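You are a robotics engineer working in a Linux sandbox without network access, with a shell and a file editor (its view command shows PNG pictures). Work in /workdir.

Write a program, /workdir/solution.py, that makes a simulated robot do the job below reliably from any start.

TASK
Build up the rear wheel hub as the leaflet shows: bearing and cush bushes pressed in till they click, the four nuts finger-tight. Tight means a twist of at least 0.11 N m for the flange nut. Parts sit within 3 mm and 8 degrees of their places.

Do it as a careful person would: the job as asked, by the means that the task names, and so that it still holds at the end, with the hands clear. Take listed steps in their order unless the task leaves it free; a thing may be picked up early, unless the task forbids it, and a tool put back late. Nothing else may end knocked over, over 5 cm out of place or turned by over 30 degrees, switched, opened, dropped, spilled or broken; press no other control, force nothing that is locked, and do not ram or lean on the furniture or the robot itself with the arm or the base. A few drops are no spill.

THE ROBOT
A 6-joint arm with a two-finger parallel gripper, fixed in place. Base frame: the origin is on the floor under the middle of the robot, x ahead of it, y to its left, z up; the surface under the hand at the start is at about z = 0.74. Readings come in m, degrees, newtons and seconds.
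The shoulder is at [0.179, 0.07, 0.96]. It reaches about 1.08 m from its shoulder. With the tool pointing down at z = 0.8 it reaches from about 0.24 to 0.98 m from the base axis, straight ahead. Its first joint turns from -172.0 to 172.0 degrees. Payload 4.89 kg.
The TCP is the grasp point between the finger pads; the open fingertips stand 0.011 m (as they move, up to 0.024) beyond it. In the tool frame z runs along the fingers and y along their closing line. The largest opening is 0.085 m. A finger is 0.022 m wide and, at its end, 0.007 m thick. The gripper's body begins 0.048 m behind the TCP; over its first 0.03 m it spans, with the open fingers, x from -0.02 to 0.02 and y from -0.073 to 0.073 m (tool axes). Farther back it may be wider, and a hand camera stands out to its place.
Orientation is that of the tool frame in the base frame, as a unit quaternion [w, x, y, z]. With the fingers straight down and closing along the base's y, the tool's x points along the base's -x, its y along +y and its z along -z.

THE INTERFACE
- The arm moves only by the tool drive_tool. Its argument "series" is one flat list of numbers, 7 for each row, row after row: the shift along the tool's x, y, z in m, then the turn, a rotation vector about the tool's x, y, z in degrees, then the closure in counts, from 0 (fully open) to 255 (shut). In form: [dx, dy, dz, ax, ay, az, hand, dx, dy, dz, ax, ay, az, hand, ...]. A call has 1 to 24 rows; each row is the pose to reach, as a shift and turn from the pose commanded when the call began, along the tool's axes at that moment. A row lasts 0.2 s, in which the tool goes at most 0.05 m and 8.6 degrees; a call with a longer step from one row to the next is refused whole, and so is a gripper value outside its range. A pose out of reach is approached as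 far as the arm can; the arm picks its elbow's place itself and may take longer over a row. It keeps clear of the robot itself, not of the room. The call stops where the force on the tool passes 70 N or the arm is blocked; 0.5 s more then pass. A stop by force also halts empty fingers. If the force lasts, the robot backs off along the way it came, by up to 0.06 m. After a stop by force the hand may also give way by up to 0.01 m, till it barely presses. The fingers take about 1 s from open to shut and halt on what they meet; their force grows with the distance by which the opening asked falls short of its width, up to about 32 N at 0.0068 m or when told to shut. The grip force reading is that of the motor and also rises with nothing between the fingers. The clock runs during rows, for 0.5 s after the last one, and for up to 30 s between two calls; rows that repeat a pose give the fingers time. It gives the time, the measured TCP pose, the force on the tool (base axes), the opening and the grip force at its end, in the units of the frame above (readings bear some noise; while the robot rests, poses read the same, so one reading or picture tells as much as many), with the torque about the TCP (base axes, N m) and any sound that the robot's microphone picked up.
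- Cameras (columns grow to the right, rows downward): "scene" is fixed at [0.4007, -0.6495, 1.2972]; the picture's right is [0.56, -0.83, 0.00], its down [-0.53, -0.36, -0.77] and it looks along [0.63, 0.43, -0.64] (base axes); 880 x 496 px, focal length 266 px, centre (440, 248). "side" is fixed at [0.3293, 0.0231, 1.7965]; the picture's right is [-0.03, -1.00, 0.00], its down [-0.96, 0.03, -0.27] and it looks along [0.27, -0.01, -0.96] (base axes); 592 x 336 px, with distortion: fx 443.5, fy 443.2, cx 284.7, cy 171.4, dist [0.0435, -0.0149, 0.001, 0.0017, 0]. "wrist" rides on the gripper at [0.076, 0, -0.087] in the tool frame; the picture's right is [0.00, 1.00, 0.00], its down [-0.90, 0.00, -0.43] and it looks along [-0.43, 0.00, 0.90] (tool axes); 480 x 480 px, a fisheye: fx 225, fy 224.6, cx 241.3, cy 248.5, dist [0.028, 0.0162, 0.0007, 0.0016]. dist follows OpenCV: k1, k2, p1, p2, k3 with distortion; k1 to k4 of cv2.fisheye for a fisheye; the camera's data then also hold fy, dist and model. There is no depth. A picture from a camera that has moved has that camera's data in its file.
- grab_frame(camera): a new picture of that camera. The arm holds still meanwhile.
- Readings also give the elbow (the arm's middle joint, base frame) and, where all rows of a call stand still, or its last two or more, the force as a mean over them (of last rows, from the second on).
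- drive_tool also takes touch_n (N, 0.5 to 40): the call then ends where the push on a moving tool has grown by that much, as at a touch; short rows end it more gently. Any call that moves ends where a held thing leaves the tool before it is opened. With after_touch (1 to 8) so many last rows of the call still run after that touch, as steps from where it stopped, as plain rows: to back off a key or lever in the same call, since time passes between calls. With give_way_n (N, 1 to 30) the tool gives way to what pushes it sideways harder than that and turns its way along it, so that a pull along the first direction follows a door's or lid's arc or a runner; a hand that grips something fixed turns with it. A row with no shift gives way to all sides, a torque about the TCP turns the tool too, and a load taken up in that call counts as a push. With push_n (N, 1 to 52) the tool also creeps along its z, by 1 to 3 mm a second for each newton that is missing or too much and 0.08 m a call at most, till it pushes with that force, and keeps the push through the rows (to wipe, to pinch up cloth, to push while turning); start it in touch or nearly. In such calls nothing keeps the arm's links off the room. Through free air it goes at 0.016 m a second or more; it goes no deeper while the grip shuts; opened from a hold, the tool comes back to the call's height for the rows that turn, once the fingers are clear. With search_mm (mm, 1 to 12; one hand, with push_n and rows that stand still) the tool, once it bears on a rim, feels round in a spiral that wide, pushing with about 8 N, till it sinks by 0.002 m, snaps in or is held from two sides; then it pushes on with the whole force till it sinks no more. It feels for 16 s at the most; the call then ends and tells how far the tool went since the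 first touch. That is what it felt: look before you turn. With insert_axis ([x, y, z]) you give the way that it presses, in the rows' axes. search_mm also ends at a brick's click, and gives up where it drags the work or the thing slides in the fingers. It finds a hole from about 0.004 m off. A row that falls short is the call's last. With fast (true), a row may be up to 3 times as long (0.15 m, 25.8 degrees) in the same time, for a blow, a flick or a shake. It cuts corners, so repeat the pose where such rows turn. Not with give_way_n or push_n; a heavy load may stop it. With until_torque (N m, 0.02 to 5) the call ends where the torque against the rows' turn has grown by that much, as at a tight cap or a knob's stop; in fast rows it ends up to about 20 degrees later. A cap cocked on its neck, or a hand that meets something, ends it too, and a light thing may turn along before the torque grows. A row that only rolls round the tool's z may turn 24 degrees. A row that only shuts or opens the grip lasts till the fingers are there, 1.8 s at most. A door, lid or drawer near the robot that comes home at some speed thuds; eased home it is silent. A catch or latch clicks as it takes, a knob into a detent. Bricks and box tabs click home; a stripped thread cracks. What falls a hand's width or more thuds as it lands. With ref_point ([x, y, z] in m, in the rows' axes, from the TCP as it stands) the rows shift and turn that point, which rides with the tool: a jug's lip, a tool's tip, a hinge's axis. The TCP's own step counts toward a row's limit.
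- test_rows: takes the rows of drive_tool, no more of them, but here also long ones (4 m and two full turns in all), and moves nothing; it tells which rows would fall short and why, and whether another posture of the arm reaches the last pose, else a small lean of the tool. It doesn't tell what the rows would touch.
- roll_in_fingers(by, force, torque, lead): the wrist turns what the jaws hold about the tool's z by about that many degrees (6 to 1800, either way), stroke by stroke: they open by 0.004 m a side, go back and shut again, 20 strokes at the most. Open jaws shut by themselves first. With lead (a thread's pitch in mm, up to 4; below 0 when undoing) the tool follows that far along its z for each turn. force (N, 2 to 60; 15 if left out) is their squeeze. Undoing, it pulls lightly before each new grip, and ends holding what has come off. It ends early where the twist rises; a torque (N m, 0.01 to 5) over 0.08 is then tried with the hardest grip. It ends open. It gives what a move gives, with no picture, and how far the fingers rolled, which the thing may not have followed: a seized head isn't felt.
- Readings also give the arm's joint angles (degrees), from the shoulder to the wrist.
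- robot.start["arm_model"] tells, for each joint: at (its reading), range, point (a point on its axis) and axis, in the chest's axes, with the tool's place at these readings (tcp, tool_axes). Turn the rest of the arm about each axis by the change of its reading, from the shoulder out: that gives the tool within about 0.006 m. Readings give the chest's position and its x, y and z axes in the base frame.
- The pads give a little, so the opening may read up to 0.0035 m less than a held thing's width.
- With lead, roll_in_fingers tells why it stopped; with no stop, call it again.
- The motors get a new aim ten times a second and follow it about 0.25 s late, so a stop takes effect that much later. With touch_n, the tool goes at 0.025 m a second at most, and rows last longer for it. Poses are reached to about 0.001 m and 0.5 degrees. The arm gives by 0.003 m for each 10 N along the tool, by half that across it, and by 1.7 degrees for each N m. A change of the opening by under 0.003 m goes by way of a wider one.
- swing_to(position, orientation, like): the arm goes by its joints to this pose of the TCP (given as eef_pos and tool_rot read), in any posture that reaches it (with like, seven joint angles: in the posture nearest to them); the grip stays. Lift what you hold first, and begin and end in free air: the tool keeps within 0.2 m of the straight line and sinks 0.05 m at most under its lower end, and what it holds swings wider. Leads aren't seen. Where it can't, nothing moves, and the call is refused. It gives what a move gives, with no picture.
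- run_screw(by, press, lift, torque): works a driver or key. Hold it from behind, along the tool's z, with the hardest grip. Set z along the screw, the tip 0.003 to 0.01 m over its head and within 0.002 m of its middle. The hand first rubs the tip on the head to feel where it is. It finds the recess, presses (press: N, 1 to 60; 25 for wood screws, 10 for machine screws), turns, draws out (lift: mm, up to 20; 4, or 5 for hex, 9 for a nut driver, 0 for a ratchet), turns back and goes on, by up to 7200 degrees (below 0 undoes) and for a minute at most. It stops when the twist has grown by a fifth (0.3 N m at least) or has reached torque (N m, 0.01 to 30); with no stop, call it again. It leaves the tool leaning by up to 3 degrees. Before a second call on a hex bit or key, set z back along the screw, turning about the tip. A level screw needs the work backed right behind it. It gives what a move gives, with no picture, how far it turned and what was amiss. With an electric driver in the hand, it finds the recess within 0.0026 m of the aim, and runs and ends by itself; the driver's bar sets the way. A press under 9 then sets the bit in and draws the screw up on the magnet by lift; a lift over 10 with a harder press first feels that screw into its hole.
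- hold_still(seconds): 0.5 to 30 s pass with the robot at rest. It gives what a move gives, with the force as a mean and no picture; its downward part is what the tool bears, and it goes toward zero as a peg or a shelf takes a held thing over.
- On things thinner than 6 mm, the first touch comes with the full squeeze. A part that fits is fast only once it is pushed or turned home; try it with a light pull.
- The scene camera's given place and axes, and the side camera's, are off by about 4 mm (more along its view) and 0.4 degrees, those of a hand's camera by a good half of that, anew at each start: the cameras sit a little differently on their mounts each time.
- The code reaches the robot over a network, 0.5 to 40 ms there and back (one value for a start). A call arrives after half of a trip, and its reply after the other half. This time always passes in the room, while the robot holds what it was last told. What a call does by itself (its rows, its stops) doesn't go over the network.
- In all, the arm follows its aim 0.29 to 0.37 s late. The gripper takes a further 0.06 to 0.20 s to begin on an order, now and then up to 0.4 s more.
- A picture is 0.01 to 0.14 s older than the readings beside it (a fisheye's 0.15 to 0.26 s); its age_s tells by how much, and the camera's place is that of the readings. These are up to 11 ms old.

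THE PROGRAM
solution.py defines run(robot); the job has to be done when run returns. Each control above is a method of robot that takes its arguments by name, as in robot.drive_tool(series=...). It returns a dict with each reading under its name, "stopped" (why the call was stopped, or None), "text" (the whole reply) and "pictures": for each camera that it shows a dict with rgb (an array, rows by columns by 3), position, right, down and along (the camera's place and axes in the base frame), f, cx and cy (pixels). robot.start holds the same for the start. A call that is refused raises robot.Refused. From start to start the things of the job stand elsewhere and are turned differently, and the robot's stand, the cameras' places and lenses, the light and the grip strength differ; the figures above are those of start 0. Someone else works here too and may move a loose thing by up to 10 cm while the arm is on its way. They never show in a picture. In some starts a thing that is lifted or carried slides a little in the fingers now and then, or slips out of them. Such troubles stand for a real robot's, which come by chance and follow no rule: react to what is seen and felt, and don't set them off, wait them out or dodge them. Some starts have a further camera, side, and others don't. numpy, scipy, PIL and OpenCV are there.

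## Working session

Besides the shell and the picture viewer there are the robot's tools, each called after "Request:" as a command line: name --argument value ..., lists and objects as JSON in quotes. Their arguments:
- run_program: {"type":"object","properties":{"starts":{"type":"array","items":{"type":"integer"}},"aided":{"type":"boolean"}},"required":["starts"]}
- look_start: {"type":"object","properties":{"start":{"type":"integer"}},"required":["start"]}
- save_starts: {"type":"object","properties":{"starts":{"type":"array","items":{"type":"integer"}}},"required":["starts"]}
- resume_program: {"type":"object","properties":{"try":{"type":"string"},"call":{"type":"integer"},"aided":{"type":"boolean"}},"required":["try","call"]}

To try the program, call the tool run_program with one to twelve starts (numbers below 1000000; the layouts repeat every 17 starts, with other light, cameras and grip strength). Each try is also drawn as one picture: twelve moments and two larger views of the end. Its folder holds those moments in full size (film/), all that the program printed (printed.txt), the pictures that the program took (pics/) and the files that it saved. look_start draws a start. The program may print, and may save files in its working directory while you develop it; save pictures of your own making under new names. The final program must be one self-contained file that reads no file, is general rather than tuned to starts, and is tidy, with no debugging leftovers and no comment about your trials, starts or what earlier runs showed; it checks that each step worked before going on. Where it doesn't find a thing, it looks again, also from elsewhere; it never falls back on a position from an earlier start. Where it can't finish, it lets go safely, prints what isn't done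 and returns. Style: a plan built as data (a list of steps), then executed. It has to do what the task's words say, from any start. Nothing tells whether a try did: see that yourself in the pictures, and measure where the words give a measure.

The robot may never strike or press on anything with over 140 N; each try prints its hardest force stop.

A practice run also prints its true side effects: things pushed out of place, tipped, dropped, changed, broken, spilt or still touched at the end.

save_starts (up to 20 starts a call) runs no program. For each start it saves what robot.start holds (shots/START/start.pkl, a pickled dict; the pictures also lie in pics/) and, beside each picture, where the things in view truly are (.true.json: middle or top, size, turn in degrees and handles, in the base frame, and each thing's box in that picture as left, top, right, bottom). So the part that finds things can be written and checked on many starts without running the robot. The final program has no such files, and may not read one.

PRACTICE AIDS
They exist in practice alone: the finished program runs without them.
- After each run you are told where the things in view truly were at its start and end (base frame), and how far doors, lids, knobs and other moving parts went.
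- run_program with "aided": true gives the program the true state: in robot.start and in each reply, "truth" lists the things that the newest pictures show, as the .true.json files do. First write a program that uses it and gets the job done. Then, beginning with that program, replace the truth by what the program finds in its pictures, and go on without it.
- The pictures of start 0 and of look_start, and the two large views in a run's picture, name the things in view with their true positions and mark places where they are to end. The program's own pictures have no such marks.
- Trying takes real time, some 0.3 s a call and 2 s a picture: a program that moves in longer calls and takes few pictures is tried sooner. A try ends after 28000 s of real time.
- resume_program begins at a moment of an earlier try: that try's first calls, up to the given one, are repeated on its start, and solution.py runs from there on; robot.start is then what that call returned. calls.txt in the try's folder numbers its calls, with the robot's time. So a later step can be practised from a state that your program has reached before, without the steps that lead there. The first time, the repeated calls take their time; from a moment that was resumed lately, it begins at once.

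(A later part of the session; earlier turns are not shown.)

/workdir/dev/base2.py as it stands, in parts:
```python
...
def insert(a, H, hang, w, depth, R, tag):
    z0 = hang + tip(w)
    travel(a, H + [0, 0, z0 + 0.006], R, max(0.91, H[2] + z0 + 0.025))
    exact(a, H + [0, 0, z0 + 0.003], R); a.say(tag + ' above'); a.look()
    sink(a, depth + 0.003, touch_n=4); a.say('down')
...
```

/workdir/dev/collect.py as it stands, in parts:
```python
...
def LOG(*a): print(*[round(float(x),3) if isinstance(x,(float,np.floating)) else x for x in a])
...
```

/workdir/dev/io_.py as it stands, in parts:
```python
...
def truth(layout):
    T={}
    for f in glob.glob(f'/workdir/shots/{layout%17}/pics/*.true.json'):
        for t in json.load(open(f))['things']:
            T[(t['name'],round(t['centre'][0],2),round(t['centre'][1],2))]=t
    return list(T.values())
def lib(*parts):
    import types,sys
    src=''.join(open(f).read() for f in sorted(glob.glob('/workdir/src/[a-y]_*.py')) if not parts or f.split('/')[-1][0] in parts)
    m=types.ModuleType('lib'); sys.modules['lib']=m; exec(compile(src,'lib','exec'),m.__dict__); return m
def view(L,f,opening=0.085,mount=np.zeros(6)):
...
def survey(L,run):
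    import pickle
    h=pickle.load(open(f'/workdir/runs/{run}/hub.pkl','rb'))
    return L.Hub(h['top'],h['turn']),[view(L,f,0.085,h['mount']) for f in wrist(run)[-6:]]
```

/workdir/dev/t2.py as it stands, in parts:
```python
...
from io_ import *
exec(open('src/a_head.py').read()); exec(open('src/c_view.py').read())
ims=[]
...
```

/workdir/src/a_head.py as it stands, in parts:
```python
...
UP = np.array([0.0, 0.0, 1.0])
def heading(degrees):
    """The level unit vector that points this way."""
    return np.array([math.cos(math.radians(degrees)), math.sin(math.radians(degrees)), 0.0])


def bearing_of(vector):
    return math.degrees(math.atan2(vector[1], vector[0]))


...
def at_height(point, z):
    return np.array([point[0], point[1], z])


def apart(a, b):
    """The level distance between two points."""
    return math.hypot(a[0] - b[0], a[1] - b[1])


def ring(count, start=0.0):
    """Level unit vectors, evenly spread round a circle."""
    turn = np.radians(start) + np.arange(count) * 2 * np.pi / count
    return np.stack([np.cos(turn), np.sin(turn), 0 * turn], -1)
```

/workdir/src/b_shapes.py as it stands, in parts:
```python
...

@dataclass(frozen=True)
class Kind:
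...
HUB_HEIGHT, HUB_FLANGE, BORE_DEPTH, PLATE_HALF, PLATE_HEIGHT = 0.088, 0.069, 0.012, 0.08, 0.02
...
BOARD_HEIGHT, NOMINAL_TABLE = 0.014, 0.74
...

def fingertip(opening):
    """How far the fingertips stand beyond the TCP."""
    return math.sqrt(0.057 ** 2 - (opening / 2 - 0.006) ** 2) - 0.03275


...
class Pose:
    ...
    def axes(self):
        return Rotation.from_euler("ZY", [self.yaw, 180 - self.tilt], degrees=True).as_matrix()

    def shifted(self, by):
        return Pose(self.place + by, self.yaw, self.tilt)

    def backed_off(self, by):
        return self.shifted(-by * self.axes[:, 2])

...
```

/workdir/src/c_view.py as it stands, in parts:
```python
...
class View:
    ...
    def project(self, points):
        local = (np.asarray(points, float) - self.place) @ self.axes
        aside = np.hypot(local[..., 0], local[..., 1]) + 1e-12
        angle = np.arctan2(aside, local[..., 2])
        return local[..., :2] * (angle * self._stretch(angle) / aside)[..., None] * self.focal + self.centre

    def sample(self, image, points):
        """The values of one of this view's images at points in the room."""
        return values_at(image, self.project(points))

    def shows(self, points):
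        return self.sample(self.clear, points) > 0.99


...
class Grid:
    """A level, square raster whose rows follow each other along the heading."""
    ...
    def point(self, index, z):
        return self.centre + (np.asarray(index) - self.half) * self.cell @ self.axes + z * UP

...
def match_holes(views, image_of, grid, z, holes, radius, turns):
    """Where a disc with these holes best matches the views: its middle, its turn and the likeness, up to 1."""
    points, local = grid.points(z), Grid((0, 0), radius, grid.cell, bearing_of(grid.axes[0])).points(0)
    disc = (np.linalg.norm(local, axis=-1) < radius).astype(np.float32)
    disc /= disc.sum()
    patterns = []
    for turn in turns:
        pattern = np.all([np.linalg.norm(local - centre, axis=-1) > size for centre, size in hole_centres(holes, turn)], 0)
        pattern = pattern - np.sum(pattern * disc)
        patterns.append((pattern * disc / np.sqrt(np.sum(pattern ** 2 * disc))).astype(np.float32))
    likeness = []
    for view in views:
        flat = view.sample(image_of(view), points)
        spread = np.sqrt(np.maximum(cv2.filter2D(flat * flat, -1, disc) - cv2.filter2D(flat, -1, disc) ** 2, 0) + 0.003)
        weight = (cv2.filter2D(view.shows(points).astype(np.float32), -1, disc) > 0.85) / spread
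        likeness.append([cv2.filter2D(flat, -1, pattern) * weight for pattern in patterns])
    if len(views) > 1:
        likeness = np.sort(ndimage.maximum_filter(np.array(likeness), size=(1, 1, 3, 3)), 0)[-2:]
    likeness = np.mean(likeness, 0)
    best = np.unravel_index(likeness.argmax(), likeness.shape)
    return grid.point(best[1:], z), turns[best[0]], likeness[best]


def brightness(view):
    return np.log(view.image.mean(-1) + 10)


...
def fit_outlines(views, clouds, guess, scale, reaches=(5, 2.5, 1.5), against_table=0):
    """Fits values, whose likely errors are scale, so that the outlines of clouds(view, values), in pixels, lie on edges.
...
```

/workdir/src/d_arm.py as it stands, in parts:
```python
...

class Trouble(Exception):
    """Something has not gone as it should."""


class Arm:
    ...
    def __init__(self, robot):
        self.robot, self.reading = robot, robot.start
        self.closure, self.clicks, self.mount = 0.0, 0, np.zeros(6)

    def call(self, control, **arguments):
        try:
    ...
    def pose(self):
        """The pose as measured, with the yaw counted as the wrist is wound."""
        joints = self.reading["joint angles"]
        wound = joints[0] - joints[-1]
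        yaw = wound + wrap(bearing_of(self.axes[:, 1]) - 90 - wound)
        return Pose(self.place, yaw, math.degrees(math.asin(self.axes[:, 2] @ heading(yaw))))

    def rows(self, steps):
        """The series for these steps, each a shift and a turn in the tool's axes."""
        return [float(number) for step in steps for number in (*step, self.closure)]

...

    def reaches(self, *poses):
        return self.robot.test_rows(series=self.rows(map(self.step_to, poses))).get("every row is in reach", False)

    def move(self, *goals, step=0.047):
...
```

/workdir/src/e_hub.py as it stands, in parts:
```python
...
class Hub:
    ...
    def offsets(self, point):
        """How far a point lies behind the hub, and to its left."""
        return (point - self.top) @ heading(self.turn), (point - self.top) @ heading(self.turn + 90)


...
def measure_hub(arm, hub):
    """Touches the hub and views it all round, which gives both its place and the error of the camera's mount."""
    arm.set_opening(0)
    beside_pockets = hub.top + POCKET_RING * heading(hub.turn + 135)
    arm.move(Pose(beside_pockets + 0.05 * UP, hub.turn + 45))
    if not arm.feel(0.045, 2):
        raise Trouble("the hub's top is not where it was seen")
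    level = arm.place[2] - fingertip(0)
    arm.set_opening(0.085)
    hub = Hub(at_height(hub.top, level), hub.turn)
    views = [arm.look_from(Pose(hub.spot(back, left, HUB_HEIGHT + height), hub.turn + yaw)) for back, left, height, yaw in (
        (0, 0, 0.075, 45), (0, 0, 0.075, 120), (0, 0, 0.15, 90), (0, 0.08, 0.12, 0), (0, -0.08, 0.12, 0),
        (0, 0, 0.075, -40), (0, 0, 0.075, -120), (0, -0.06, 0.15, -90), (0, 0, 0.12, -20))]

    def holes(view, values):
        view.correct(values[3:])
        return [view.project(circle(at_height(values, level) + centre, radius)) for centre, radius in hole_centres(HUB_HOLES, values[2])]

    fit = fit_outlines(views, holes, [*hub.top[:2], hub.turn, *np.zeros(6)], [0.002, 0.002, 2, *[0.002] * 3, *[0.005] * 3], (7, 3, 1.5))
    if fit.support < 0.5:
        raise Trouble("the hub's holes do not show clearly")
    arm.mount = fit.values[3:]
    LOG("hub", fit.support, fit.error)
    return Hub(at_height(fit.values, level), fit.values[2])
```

```bash
cd /workdir && python3 - <<'E'
s=open('src/b_shapes.py').read()
old=s[s.index("@dataclass(frozen=True)"):s.index("def fingertip")]
new='''HUB_HEIGHT, BORE_DEPTH, PLATE_HALF, PLATE_HEIGHT, BOARD_HEIGHT, NOMINAL_TABLE = 0.088, 0.012, 0.08, 0.02, 0.014, 0.74
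POCKET_RING, STUD_RING, THREAD_PITCH = 0.037, 0.043, 0.00125

# Round marks as (radius of their ring, own radius, turn of the ring); a ring has four marks, or one in the middle.
HUB_HOLES = ((0.0, 0.01865, 0), (POCKET_RING, 0.01115, 0))
SPROCKET_HOLES = ((0.0, 0.0223, 0), (0.049, 0.0112, 0), (STUD_RING, 0.0044, 45))


def circle(centre, radius, count=40):
    return centre + radius * ring(count)


def mark_centres(marks, turn):
    """(centre, radius) of each mark of a pattern."""
    return [(spread * way, radius) for spread, radius, start in marks for way in ring(4 if spread else 1, turn + start)]


@dataclass(frozen=True)
class Kind:
    """A kind of part, as it stands on its foot."""
    name: str
    colour: str
    radius: float
    height: float
    width: float          # between the pads
    depth: float          # of the fingertips under its top
    body: tuple = ()      # (radius, height) of the circles that make its outline
    marks: tuple = ()     # what else shows, and at which heights
    mark_heights: tuple = ()
    aside: float = 0.0    # of the grip from its middle, along the closing line
    square: bool = False  # whether its turn matters, up to a quarter

    def outlines(self, turn):
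        """Convex clouds of points round its foot whose outlines show in a picture."""
        body = [np.concatenate([circle(height * UP, radius) for radius, height in self.body])] if self.body else []
        return body + [np.concatenate([circle(centre + height * UP, radius, 24) for height in self.mark_heights])
                       for centre, radius in mark_centres(self.marks, turn)]


TUBE = Kind("distance tube", "black", 0.009, 0.045, 0.018, 0.014, ((0.009, 0), (0.009, 0.045)))
BEARING = Kind("bearing", "blue", 0.0185, 0.012, 0.037, 0.0065, ((0.0185, 0), (0.0185, 0.012)), ((0, 0.016, 0),), (0.012,))
BUSH = Kind("cush bush", "black", 0.011, 0.024, 0.022, 0.012, ((0.011, 0), (0.011, 0.024)))
NUT = Kind("flange nut", "brass", 0.009, 0.012, 0.015, 0.0065, ((0.009, 0), (0.009, 0.002), (0.0078, 0.012)))
COLLAR = Kind("axle collar", "brass", 0.01, 0.02, 0.02, 0.009, ((0.01, 0), (0.01, 0.02)))
CARRIER = Kind("sprocket carrier", "black", 0.054, 0.0375, 0.044, 0.0095, ((0.054, 0.018), (0.054, 0.026)),
               ((STUD_RING, 0.004, 45),), (0.026, 0.0415), square=True)
SPROCKET = Kind("sprocket", "bright", 0.073, 0.006, 0.0528, 0.0075, (), SPROCKET_HOLES, (0.006,), aside=0.0457, square=True)
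SMALL_KINDS = (TUBE, BEARING, BUSH, NUT, COLLAR)


'''
s=s.replace(old,new)
open('src/b_shapes.py','w').write(s)
import re
for f in ('src/c_view.py','src/e_hub.py'):
    s=open(f).read().replace('hole_centres','mark_centres'); open(f,'w').write(s)
s=open('src/e_hub.py').read()
s=s.replace('    LOG("hub", fit.support, fit.error)\n','')
open('src/e_hub.py','w').write(s)
s=open('src/d_arm.py').read()
s=s.replace('''        self.closure, self.clicks, self.mount = 0.0, 0, np.zeros(6)
''','''        self.closure, self.clicks, self.mount = 0.0, 0, np.zeros(6)
        self.shoulder = np.add(self.reading["chest position"], self.reading["arm_model"]["point"][0])
''')
s=s.replace('''    def reaches(self, *poses):
        return self.robot.test_rows(series=self.rows(map(self.step_to, poses))).get("every row is in reach", False)
''','''    def first_joint(self, pose):
        """The angle of the first joint at this pose, and by how much the pose lies beyond arm's length."""
        wrist = pose.backed_off(WRIST_LENGTH).place - self.shoulder
        out = math.sqrt(max(wrist[0] ** 2 + wrist[1] ** 2 - WRIST_ASIDE ** 2, 0))
        angle = bearing_of(wrist) - math.degrees(math.atan2(WRIST_ASIDE, out))
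        lean = math.atan2(pose.axes[:, 2] @ heading(angle), -pose.axes[2, 2])
        return angle, math.hypot(out - WRIST_AHEAD * math.cos(lean), wrist[2] - WRIST_AHEAD * math.sin(lean)) - ARM_LENGTH

    def reaches(self, pose):
        angle, beyond = self.first_joint(pose)
        return beyond <= 0 and abs(pose.yaw - angle) <= WRIST_RANGE

    def within_reach(self, pose):
        """The pose, drawn in toward the shoulder as far as needed."""
        return pose.shifted(-1.2 * max(0, self.first_joint(pose)[1]) * heading(bearing_of(pose.place - self.shoulder)))
''')
s=s.replace('''

class Trouble(Exception):''','''
ARM_LENGTH, WRIST_LENGTH, WRIST_AHEAD, WRIST_ASIDE, WRIST_RANGE = 0.81, 0.242, 0.1, 0.133, 163


class Trouble(Exception):''')
open('src/d_arm.py','w').write(s)
E
cat > src/f_bench.py <<'E'


# ---------------------------------------------------------------- the bench


@dataclass(eq=False)
class Part:
    """A loose part and the middle of its foot; until it has been seen from close by, its kind is a guess from its colour."""
    kind: Kind
    foot: np.ndarray
    turn: float = 0.0
    known: bool = False


def colour_at(views, points):
    red, blue = np.median([view.sample(view.tint, points).mean(0) for view in views], 0)
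    return "blue" if blue - red > 0.2 else "brass" if red - blue > 0.27 else "black"


def rough_turn(view, part):
    """The carrier or the sprocket as this view roughly shows it, with its turn."""
    if part.kind is SPROCKET:
        top, turn, _ = match_holes([view], unlike_wood, Grid(part.foot, 0.085, 0.001), part.foot[2] + SPROCKET.height,
                                   SPROCKET_HOLES, 0.066, range(0, 90, 3))
        return Part(SPROCKET, at_height(top, part.foot[2]), turn)
    spokes = part.foot + 0.036 * UP + np.linspace(-0.003, 0.003, 5)[:, None, None] * ring(180) + STUD_RING * ring(180)
    shine = np.where(view.shows(spokes), view.sample(brightness(view), spokes), np.nan)
    shine = np.nan_to_num(shine - np.nanmedian(shine)).mean(0).reshape(4, 45).sum(0)
    return Part(CARRIER, part.foot, 2 * ndimage.gaussian_filter1d(shine, 2, mode="wrap").argmax() - 45)


def fit_part(views, part):
    """The part as the views show it near where it is thought to be, and the share of its outline that fits."""
    kind, level = part.kind, part.foot[2]

    def clouds(view, values):
        return [view.project(points + at_height(values, level)) for points in kind.outlines(values[2])]

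    fit = fit_outlines(views, clouds, [*part.foot[:2], part.turn], [0.003, 0.003, 3], (7, 3, 1.5), 0 if kind.square else AT)
    foot = at_height(fit.values, level)
    fitting = kind.square or colour_at(views, circle(foot + kind.height * UP, 0.75 * kind.radius)) == kind.colour
    return Part(kind, foot, fit.values[2], True), fit.support * fitting


def recognise(views, part):
    """What stands where this part is thought to be, and the share of its outline that fits."""
    if part.kind.square:
        return fit_part(views, rough_turn(views[-1], fit_part(views, part)[0] if part.kind is CARRIER else part))
    return max((fit_part(views, Part(kind, part.foot)) for kind in SMALL_KINDS if kind.colour == part.kind.colour),
               key=lambda result: result[1])


def disc(radius, size=None):
    span = np.arange(-round(size or radius), round(size or radius) + 1)
    return (np.hypot(span, span[:, None]) <= radius).astype(np.uint8)


def large_patches(mask, side):
    """What of the mask a square of so many cells a side can cover, turned any way."""
    span = np.arange(-side, side + 1)
    squares = [np.maximum(np.abs(span * x + span[:, None] * y), np.abs(span * y - span[:, None] * x)) <= side / 2
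               for x, y, _ in ring(40)[:10]]
    return np.any([cv2.morphologyEx(mask.astype(np.uint8), cv2.MORPH_OPEN, square.astype(np.uint8)) for square in squares], 0)


def peaks(image, size, least):
    return np.argwhere((image == ndimage.maximum_filter(image, size)) & (image > least))


class Bench:
    """A map of the bench round the hub, made from views of it: the loose parts, and how high other things stand."""

    def __init__(self, hub, views):
        self.hub, self.views = hub, views
        self.grid = Grid(hub.top, 0.56, 0.002, hub.turn)
        self.points = self.grid.points(hub.table)
        self.back, self.left = hub.offsets(self.points)
        self.plate = np.maximum(np.abs(self.back), np.abs(self.left)) < PLATE_HALF + 0.002
        self.covered = np.maximum(self.hull(0.004), self.hull(0.018) * self.hull(0.03)) * ~self.plate
        self.parts = self.find_carrier() + self.find_sprocket() + self.find_small_parts()
        self.fixtures = self.fixture_heights()

    def hull(self, height):
        """How far each cell at this height is covered in all the views that show it."""
        points = self.points + height * UP
        return np.min([np.where(view.shows(points), view.sample(view.cover, points), 1) for view in self.views], 0).clip(0, 1)

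    def around(self, point, radius):
        return np.hypot(*np.moveaxis(self.points - point, -1, 0)[:2]) <= radius

    def find_small_parts(self):
        small = self.covered * ~ndimage.binary_dilation(large_patches(self.covered > 0.4, 24), iterations=2) * (np.abs(self.left) < 0.53)
        parts = []
        for cell in peaks(cv2.GaussianBlur(small, (0, 0), 3.5), 11, 0.17):
            foot = self.grid.point(cell, self.hub.table)
            near = self.around(foot, 0.021)
            foot = np.average(self.points[near], 0, small[near] ** 2)
            rim = circle(foot + 0.009 * UP, 0.007)
            views = sorted((view for view in self.views if view.shows(rim).all()), key=lambda view: apart(view.place, foot))[:3]
            if views and all(apart(foot, other.foot) > 0.015 for other in parts):
                parts.append(Part({"black": TUBE, "brass": COLLAR, "blue": BEARING}[colour_at(views, rim)], foot))
        return parts

    def find_carrier(self):
        covered = self.hull(0.022) * ~self.plate
        inner, rim = disc(26).astype(np.float32), (disc(37) - disc(30, 37)).astype(np.float32)
        roundness = cv2.filter2D(covered, -1, inner / inner.sum()) - cv2.filter2D(covered, -1, rim / rim.sum())
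        return [Part(CARRIER, self.grid.point(cell, self.hub.table)) for cell in peaks(roundness, 30, 0.62)]

    def find_sprocket(self):
        level = self.hub.table + BOARD_HEIGHT
        top, turn, likeness = match_holes(self.views, unlike_wood, Grid(self.hub.top, 0.5, 0.003), level + SPROCKET.height,
                                          SPROCKET_HOLES, 0.066, range(0, 90, 10))
        return [Part(SPROCKET, at_height(top, level), turn)] if likeness > 0.55 else []

    def fixture_heights(self):
        """Unknown things count as low, but what reaches to the back of the bench is a leaflet or the wall."""
        heights = np.where(self.covered > 0.4, 0.03, 0.0)
        for part in self.parts:
            if part.kind is SPROCKET:
                heights[self.around(part.foot, 0.125) & (heights > 0)] = 0.01
            else:
                heights[self.around(part.foot, 1.3 * part.kind.radius + 0.004)] = 0
        free = ndimage.binary_opening(heights < 0.02, np.ones((3, 3)))
        front = ndimage.grey_opening(np.max(np.where(free, self.back, -1), 0), 50)
        leaflets = np.clip(2.9 * (self.back - front), 0, 0.28) * (front > -0.2)
        return np.max([heights, leaflets, self.plate * PLATE_HEIGHT, self.back > np.percentile(front, 75)], 0).astype(np.float32)

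    def heights(self, tiers, but):
        """How high things stand over the table, but for one part; tiers are (radius, height) of the hub as built so far."""
        heights = self.fixtures.copy()
        things = [(self.hub.top, *tier) for tier in tiers] + [
            (part.foot, part.kind.radius + 0.002, part.foot[2] - self.hub.table + part.kind.height + 0.004) for part in self.parts if part is not but]
        for centre, radius, height in things:
            np.maximum(heights, height, out=heights, where=self.around(centre, radius))
        return heights
E
cat > dev/t7.py <<'E'
import sys,time; sys.path.insert(0,'dev')
from io_ import *
L=lib('a','b','c','d','e','f')
names={'distance tube':L.TUBE,'wheel bearing':L.BEARING,'cush bush':L.BUSH,'flange nut':L.NUT,'axle collar':L.COLLAR,'sprocket carrier':L.CARRIER,'bright drive sprocket':L.SPROCKET}
ims=[]
import pickle
for s in (34,35,36,37,38,44,45,47,49,50):
    hub,V=survey(L,f'020_start{s}')
    t0=time.time(); B=L.Bench(hub,V); dt=time.time()-t0
    left=list(B.parts); out=[]
    for T in truth(s):
        if T['name'] not in names: continue
        p=min(B.parts,key=lambda p:L.apart(p.foot,T['centre'])); d=L.apart(p.foot,T['centre'])*1000
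        n=T['name'].split()[-1][:4]
        if d>9: out.append(f'MISSED {n}'); continue
        if p in left: left.remove(p)
        out.append(('' if p.kind.colour==names[T['name']].colour else 'WRONG:'+p.kind.colour+' ')+'%s %.1f'%(n,d))
    print(s,'%.1fs'%dt,' '.join(sorted(out)))
    print('    extra',[(p.kind.name[-4:],*np.round(hub.offsets(p.foot),2).tolist()) for p in left])
    H=B.heights(((0.069,0.08),(0.056,0.09)),None)
    ims.append(cv2.applyColorMap((np.sqrt(H/0.3).clip(0,1)*255).astype(np.uint8),cv2.COLORMAP_TURBO)[::-1,::-1][70:430])
cv2.imwrite('v/a.png',cv2.resize(np.vstack([np.hstack(ims[i:i+3]) for i in (1,4,7)]),None,fx=0.8,fy=0.8,interpolation=cv2.INTER_AREA))
E
python3 dev/t7.py
```

```text
34 5.6s bear 0.7 bush 0.5 bush 1.4 bush 2.0 bush 2.2 carr 1.7 coll 2.8 nut 1.7 nut 2.0 nut 2.0 nut 2.6 spro 2.4 tube 1.7
    extra [('llar', -0.1, -0.51), ('ring', -0.01, -0.51), ('ring', -0.01, -0.44), ('llar', 0.07, -0.51), ('llar', 0.08, -0.45), ('tube', 0.08, -0.05), ('tube', 0.08, -0.01), ('tube', 0.08, 0.06), ('tube', 0.37, 0.23), ('tube', 0.37, -0.23), ('tube', 0.37, -0.48), ('tube', 0.38, -0.32)]
35 5.2s bear 1.8 bush 2.8 bush 2.9 bush 3.0 bush 3.3 carr 2.2 coll 0.7 nut 0.1 nut 0.6 nut 0.7 nut 1.0 spro 5.1 tube 2.5
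    extra [('llar', -0.1, -0.51), ('tube', -0.08, -0.0), ('tube', -0.03, -0.09), ('ring', -0.01, -0.52), ('tube', -0.01, -0.45), ('tube', 0.05, -0.08), ('llar', 0.08, -0.52), ('llar', 0.08, -0.45), ('tube', 0.08, 0.04), ('tube', 0.08, 0.06), ('tube', 0.08, -0.04), ('tube', 0.08, -0.01), ('tube', 0.37, -0.26)]
36 5.6s bear 3.9 bush 1.2 bush 1.2 bush 1.2 bush 1.5 carr 2.0 coll 0.6 nut 0.5 nut 1.3 nut 1.4 nut 2.1 spro 3.7 tube 0.7
    extra [('llar', -0.1, -0.51), ('tube', -0.08, 0.0), ('ring', -0.01, -0.51), ('tube', -0.01, -0.44), ('llar', 0.08, -0.51), ('tube', 0.08, -0.45), ('tube', 0.08, 0.0), ('tube', 0.38, -0.44), ('tube', 0.38, -0.37), ('tube', 0.38, -0.33), ('tube', 0.38, -0.27), ('tube', 0.38, -0.23), ('tube', 0.38, -0.49), ('tube', 0.38, -0.47), ('tube', 0.55, -0.2)]
37 5.3s bear 0.5 bush 1.1 bush 1.7 bush 1.7 bush 1.7 carr 1.6 coll 0.7 nut 1.3 nut 1.5 nut 2.5 nut 4.0 spro 4.0 tube 1.4
    extra [('llar', -0.1, -0.51), ('ring', -0.01, -0.51), ('tube', -0.01, -0.44), ('llar', 0.08, -0.51), ('llar', 0.08, -0.45), ('tube', 0.08, 0.04), ('tube', 0.36, 0.25), ('tube', 0.37, -0.44), ('tube', 0.37, -0.22), ('tube', 0.38, -0.34), ('tube', 0.38, -0.3)]
38 4.7s bear 2.3 bush 1.5 bush 1.7 bush 1.9 bush 2.0 carr 2.2 coll 1.8 nut 0.4 nut 0.8 nut 2.1 spro 3.0 tube 1.6
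    extra [('llar', -0.1, -0.51), ('ring', -0.01, -0.51), ('tube', -0.01, -0.45), ('llar', 0.08, -0.51), ('llar', 0.08, -0.45), ('llar', 0.21, 0.33)]
44 5.5s bear 0.4 bush 0.8 bush 1.3 bush 2.2 bush 2.2 carr 2.9 coll 1.6 nut 0.4 nut 0.6 nut 1.1 nut 2.0 spro 4.0 tube 2.2
    extra [('llar', -0.1, -0.51), ('tube', -0.08, 0.06), ('ring', -0.01, -0.51), ('tube', -0.01, -0.45), ('llar', 0.08, -0.51), ('llar', 0.08, -0.45), ('tube', 0.08, -0.06), ('tube', 0.08, 0.02), ('tube', 0.08, 0.06)]
45 4.7s bear 8.4 bush 1.0 bush 1.1 bush 1.6 bush 3.3 carr 1.9 coll 1.4 nut 0.7 nut 0.8 nut 1.1 nut 2.0 spro 4.9 tube 3.2
    extra [('llar', -0.1, -0.51), ('tube', -0.09, -0.01), ('tube', -0.09, -0.05), ('tube', -0.08, 0.05), ('ring', -0.02, -0.51), ('tube', -0.01, -0.45), ('llar', 0.08, -0.51), ('llar', 0.08, -0.45), ('tube', 0.37, -0.3)]
47 5.2s bear 0.6 bush 0.6 bush 1.1 bush 1.2 bush 2.0 carr 2.4 coll 0.9 nut 0.7 nut 1.7 nut 1.8 nut 1.9 spro 3.2 tube 1.2
    extra [('llar', -0.1, -0.51), ('ring', -0.01, -0.51), ('tube', -0.01, -0.44), ('llar', 0.08, -0.51), ('llar', 0.08, -0.45), ('tube', 0.08, -0.05), ('tube', 0.08, -0.0), ('tube', 0.08, 0.03), ('tube', 0.08, 0.06), ('tube', 0.31, -0.53), ('tube', 0.36, 0.23)]
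49 4.1s bear 0.6 bush 1.2 bush 1.3 bush 1.6 bush 1.9 carr 3.2 coll 0.5 nut 0.2 nut 0.4 nut 0.9 nut 1.2 spro 4.9 tube 0.7
    extra [('llar', -0.1, -0.51), ('tube', -0.08, 0.01), ('ring', -0.01, -0.51), ('tube', -0.01, -0.45), ('llar', 0.08, -0.52), ('llar', 0.08, -0.45), ('tube', 0.08, -0.06), ('tube', 0.37, -0.5), ('tube', 0.37, -0.25)]
50 4.9s bear 1.8 bush 1.1 bush 1.2 bush 1.4 bush 1.5 carr 1.6 coll 1.0 nut 1.3 nut 1.4 nut 1.7 nut 2.5 spro 2.1 tube 0.9
    extra [('llar', -0.1, -0.51), ('ring', -0.01, -0.52), ('tube', -0.01, -0.45), ('llar', 0.08, -0.52), ('llar', 0.08, -0.45), ('tube', 0.08, -0.05), ('tube', 0.08, -0.02), ('tube', 0.08, 0.05), ('tube', 0.37, -0.17), ('tube', 0.38, -0.51), ('tube', 0.38, -0.4), ('tube', 0.38, -0.37), ('tube', 0.38, -0.29), ('tube', 0.54, -0.1)]
```

View /workdir/v/a.png

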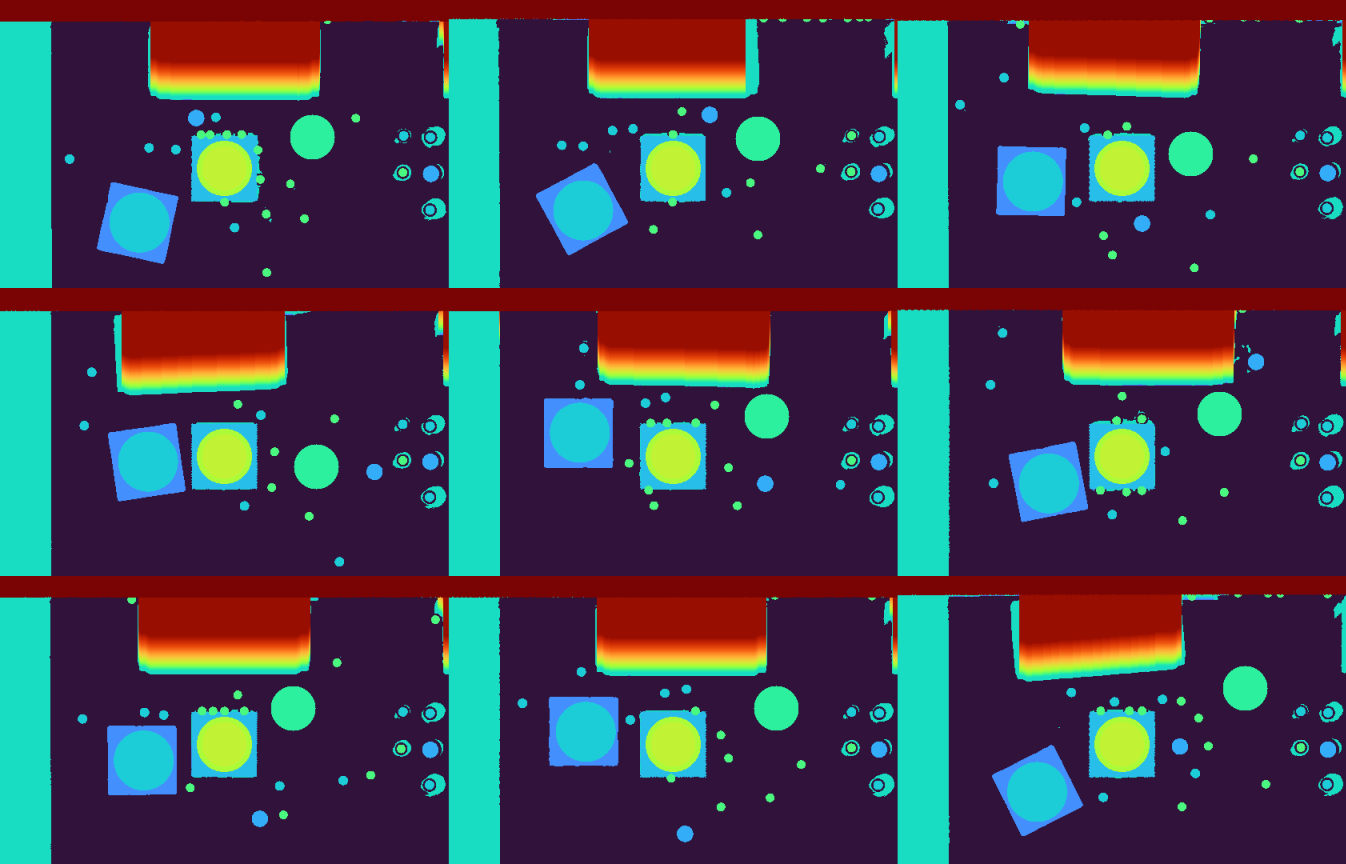

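```bash
cd /workdir && python3 - <<'E'
s=open('src/f_bench.py').read()
old=s[s.index("def fit_part"):s.index("def disc(")]
new='''def fit_part(views, part, reaches):
    """The part as the views show it near where it is thought to be, and the share of its outline that fits."""
    kind, level = part.kind, part.foot[2]

    def clouds(view, values):
        return [view.project(points + at_height(values, level)) for points in kind.outlines(values[2])]

    fit = fit_outlines(views, clouds, [*part.foot[:2], part.turn], [0.003, 0.003, 3], reaches, 0 if kind.square else 3)
    return Part(kind, at_height(fit.values, level), fit.values[2]), fit.support


def recognise(views, foot, reaches):
    """The small part that stands near this foot, and the share of its outline that fits."""
    def coloured(kind, at):
        return colour_at(views, circle(at + 0.8 * kind.height * UP, 0.7 * kind.radius)) == kind.colour

    fits = [fit_part(views, Part(kind, foot), reaches) for kind in SMALL_KINDS if coloured(kind, foot)]
    return max([(part, support) for part, support in fits if coloured(part.kind, part.foot)], key=lambda fit: fit[1], default=(None, 0))


'''
s=s.replace(old,new)
old=s[s.index("    def find_small_parts"):s.index("    def find_carrier")]
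new='''    def best_views(self, point):
        """The nearest views in which neither the hand nor the hub hides the point."""
        def hidden(view):
            ray = point + np.linspace(0, 0.4, 40)[:, None] * (view.place - point) - self.hub.top
            return np.any((np.hypot(ray[:, 0], ray[:, 1]) < 0.07) & (ray[:, 2] < 0.01)) or not view.shows(circle(point, 0.012)).all()
        return sorted((view for view in self.views if not hidden(view)), key=lambda view: apart(view.place, point))[:3]

    def find_small_parts(self):
        small = self.covered * ~ndimage.binary_dilation(self.large, iterations=2) * (np.abs(self.left) < 0.53)
        parts = []
        for cell in peaks(cv2.GaussianBlur(small, (0, 0), 3.5), 11, 0.17):
            foot = self.grid.point(cell, self.hub.table)
            views = self.best_views(foot)
            part, support = recognise(views, foot, (4, 2, 1)) if views else (None, 0)
            if support > 0.4 and all(apart(part.foot, other.foot) > 0.015 for other in parts):
                parts.append(part)
        return parts

'''
s=s.replace(old,new)
s=s.replace('''        self.parts = self.find_carrier()''','''        self.large = large_patches(self.covered > 0.4, 24)
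        self.parts = self.find_carrier()''')
old=s[s.index("        free = ndimage.binary_opening"):s.index("    def heights")]
new='''        free = ndimage.binary_opening(heights < 0.02, np.ones((3, 3)))
        wall = np.percentile(np.max(np.where(free, self.back, -1), 0), 75)
        standing = self.large & ~free & (self.back > 0.14) & (self.back < wall - 0.02) & free.any(0)
        front = ndimage.grey_erosion(np.min(np.where(standing, self.back, 1), 0), 5)
        return np.max([heights, np.clip(2.9 * (self.back - front), 0, 0.28), self.plate * PLATE_HEIGHT, self.back > wall], 0).astype(np.float32)

'''
s=s.replace(old,new)
s=s.replace("but what reaches to the back of the bench is a leaflet or the wall","but large ones at the back of the bench are leaflets, which lean back")
s=s.replace("its kind is a guess from its colour","its kind is a guess")
open('src/f_bench.py','w').write(s)
E
sed -i "s/p.kind.colour==names\[T\['name'\]\].colour else 'WRONG:'+p.kind.colour/p.kind is names[T['name']] else 'WRONG:'+p.kind.name[-4:]/" dev/t7.py; python3 dev/t7.py
```

```text
34 7.3s WRONG:llar nut 2.3 bear 0.9 bush 0.4 bush 1.2 bush 1.3 bush 1.4 carr 1.7 coll 2.3 nut 0.3 nut 1.3 nut 1.5 spro 2.4 tube 1.1
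    extra []
35 7.9s WRONG: nut coll 2.4 WRONG:llar nut 1.0 bear 1.6 bush 1.1 bush 1.4 bush 1.6 bush 2.3 carr 2.2 nut 0.2 nut 0.9 nut 0.9 spro 5.1 tube 1.8
    extra [('ring', -0.01, -0.53), ('ring', -0.01, -0.45)]
36 9.3s bear 4.2 bush 0.6 bush 0.7 bush 1.0 bush 1.4 carr 2.0 coll 1.6 nut 0.4 nut 1.9 nut 2.3 nut 2.5 spro 3.7 tube 1.1
    extra [('ring', -0.01, -0.52), ('ring', -0.01, -0.45), ('bush', 0.08, -0.44)]
37 7.5s WRONG:llar nut 1.2 bear 1.1 bush 0.3 bush 0.5 bush 0.8 bush 1.1 carr 1.6 coll 2.2 nut 2.1 nut 2.6 nut 3.1 spro 4.0 tube 0.2
    extra [('ring', -0.01, -0.52), ('ring', -0.01, -0.44)]
38 7.9s bear 1.7 bush 1.3 bush 1.4 bush 1.6 bush 1.6 carr 2.2 coll 2.5 nut 0.5 nut 1.0 nut 1.5 spro 3.0 tube 0.6
    extra [('ring', -0.01, -0.45), (' nut', 0.07, -0.45), (' nut', 0.21, 0.33)]
44 8.9s WRONG:llar nut 1.9 WRONG:llar nut 2.2 WRONG:llar nut 3.6 WRONG:llar nut 4.9 bear 0.1 bush 0.7 bush 0.9 bush 1.5 bush 1.8 carr 2.9 coll 1.3 spro 4.0 tube 1.1
    extra [('ring', -0.01, -0.44), (' nut', 0.07, -0.45)]
45 9.2s bear 4.0 bush 0.1 bush 0.2 bush 0.5 bush 2.1 carr 1.9 coll 2.1 nut 0.6 nut 0.9 nut 1.2 nut 4.0 spro 4.9 tube 2.3
    extra [('ring', -0.01, -0.45), ('llar', 0.08, -0.51), (' nut', 0.09, -0.44)]
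47 9.3s bear 0.5 bush 0.4 bush 0.6 bush 0.8 bush 1.3 carr 2.4 coll 1.2 nut 0.9 nut 1.7 nut 2.1 nut 2.2 spro 3.2 tube 1.4
    extra [('ring', -0.01, -0.52), ('ring', -0.01, -0.44), (' nut', 0.09, -0.44)]
49 8.0s WRONG:llar nut 0.8 WRONG:llar nut 3.1 WRONG:llar nut 5.2 bear 0.4 bush 0.9 bush 1.0 bush 1.1 bush 1.3 carr 3.2 coll 2.9 nut 4.1 spro 4.9 tube 0.8
    extra [('ring', -0.01, -0.44), ('bush', 0.08, -0.44)]
50 9.0s bear 1.3 bush 1.2 bush 1.3 bush 1.3 bush 1.5 carr 1.6 coll 1.5 nut 0.8 nut 1.7 nut 2.4 nut 2.8 spro 2.1 tube 1.4
    extra [('ring', -0.01, -0.52), ('ring', -0.01, -0.45), ('llar', 0.09, -0.51), (' nut', 0.08, -0.45)]
```

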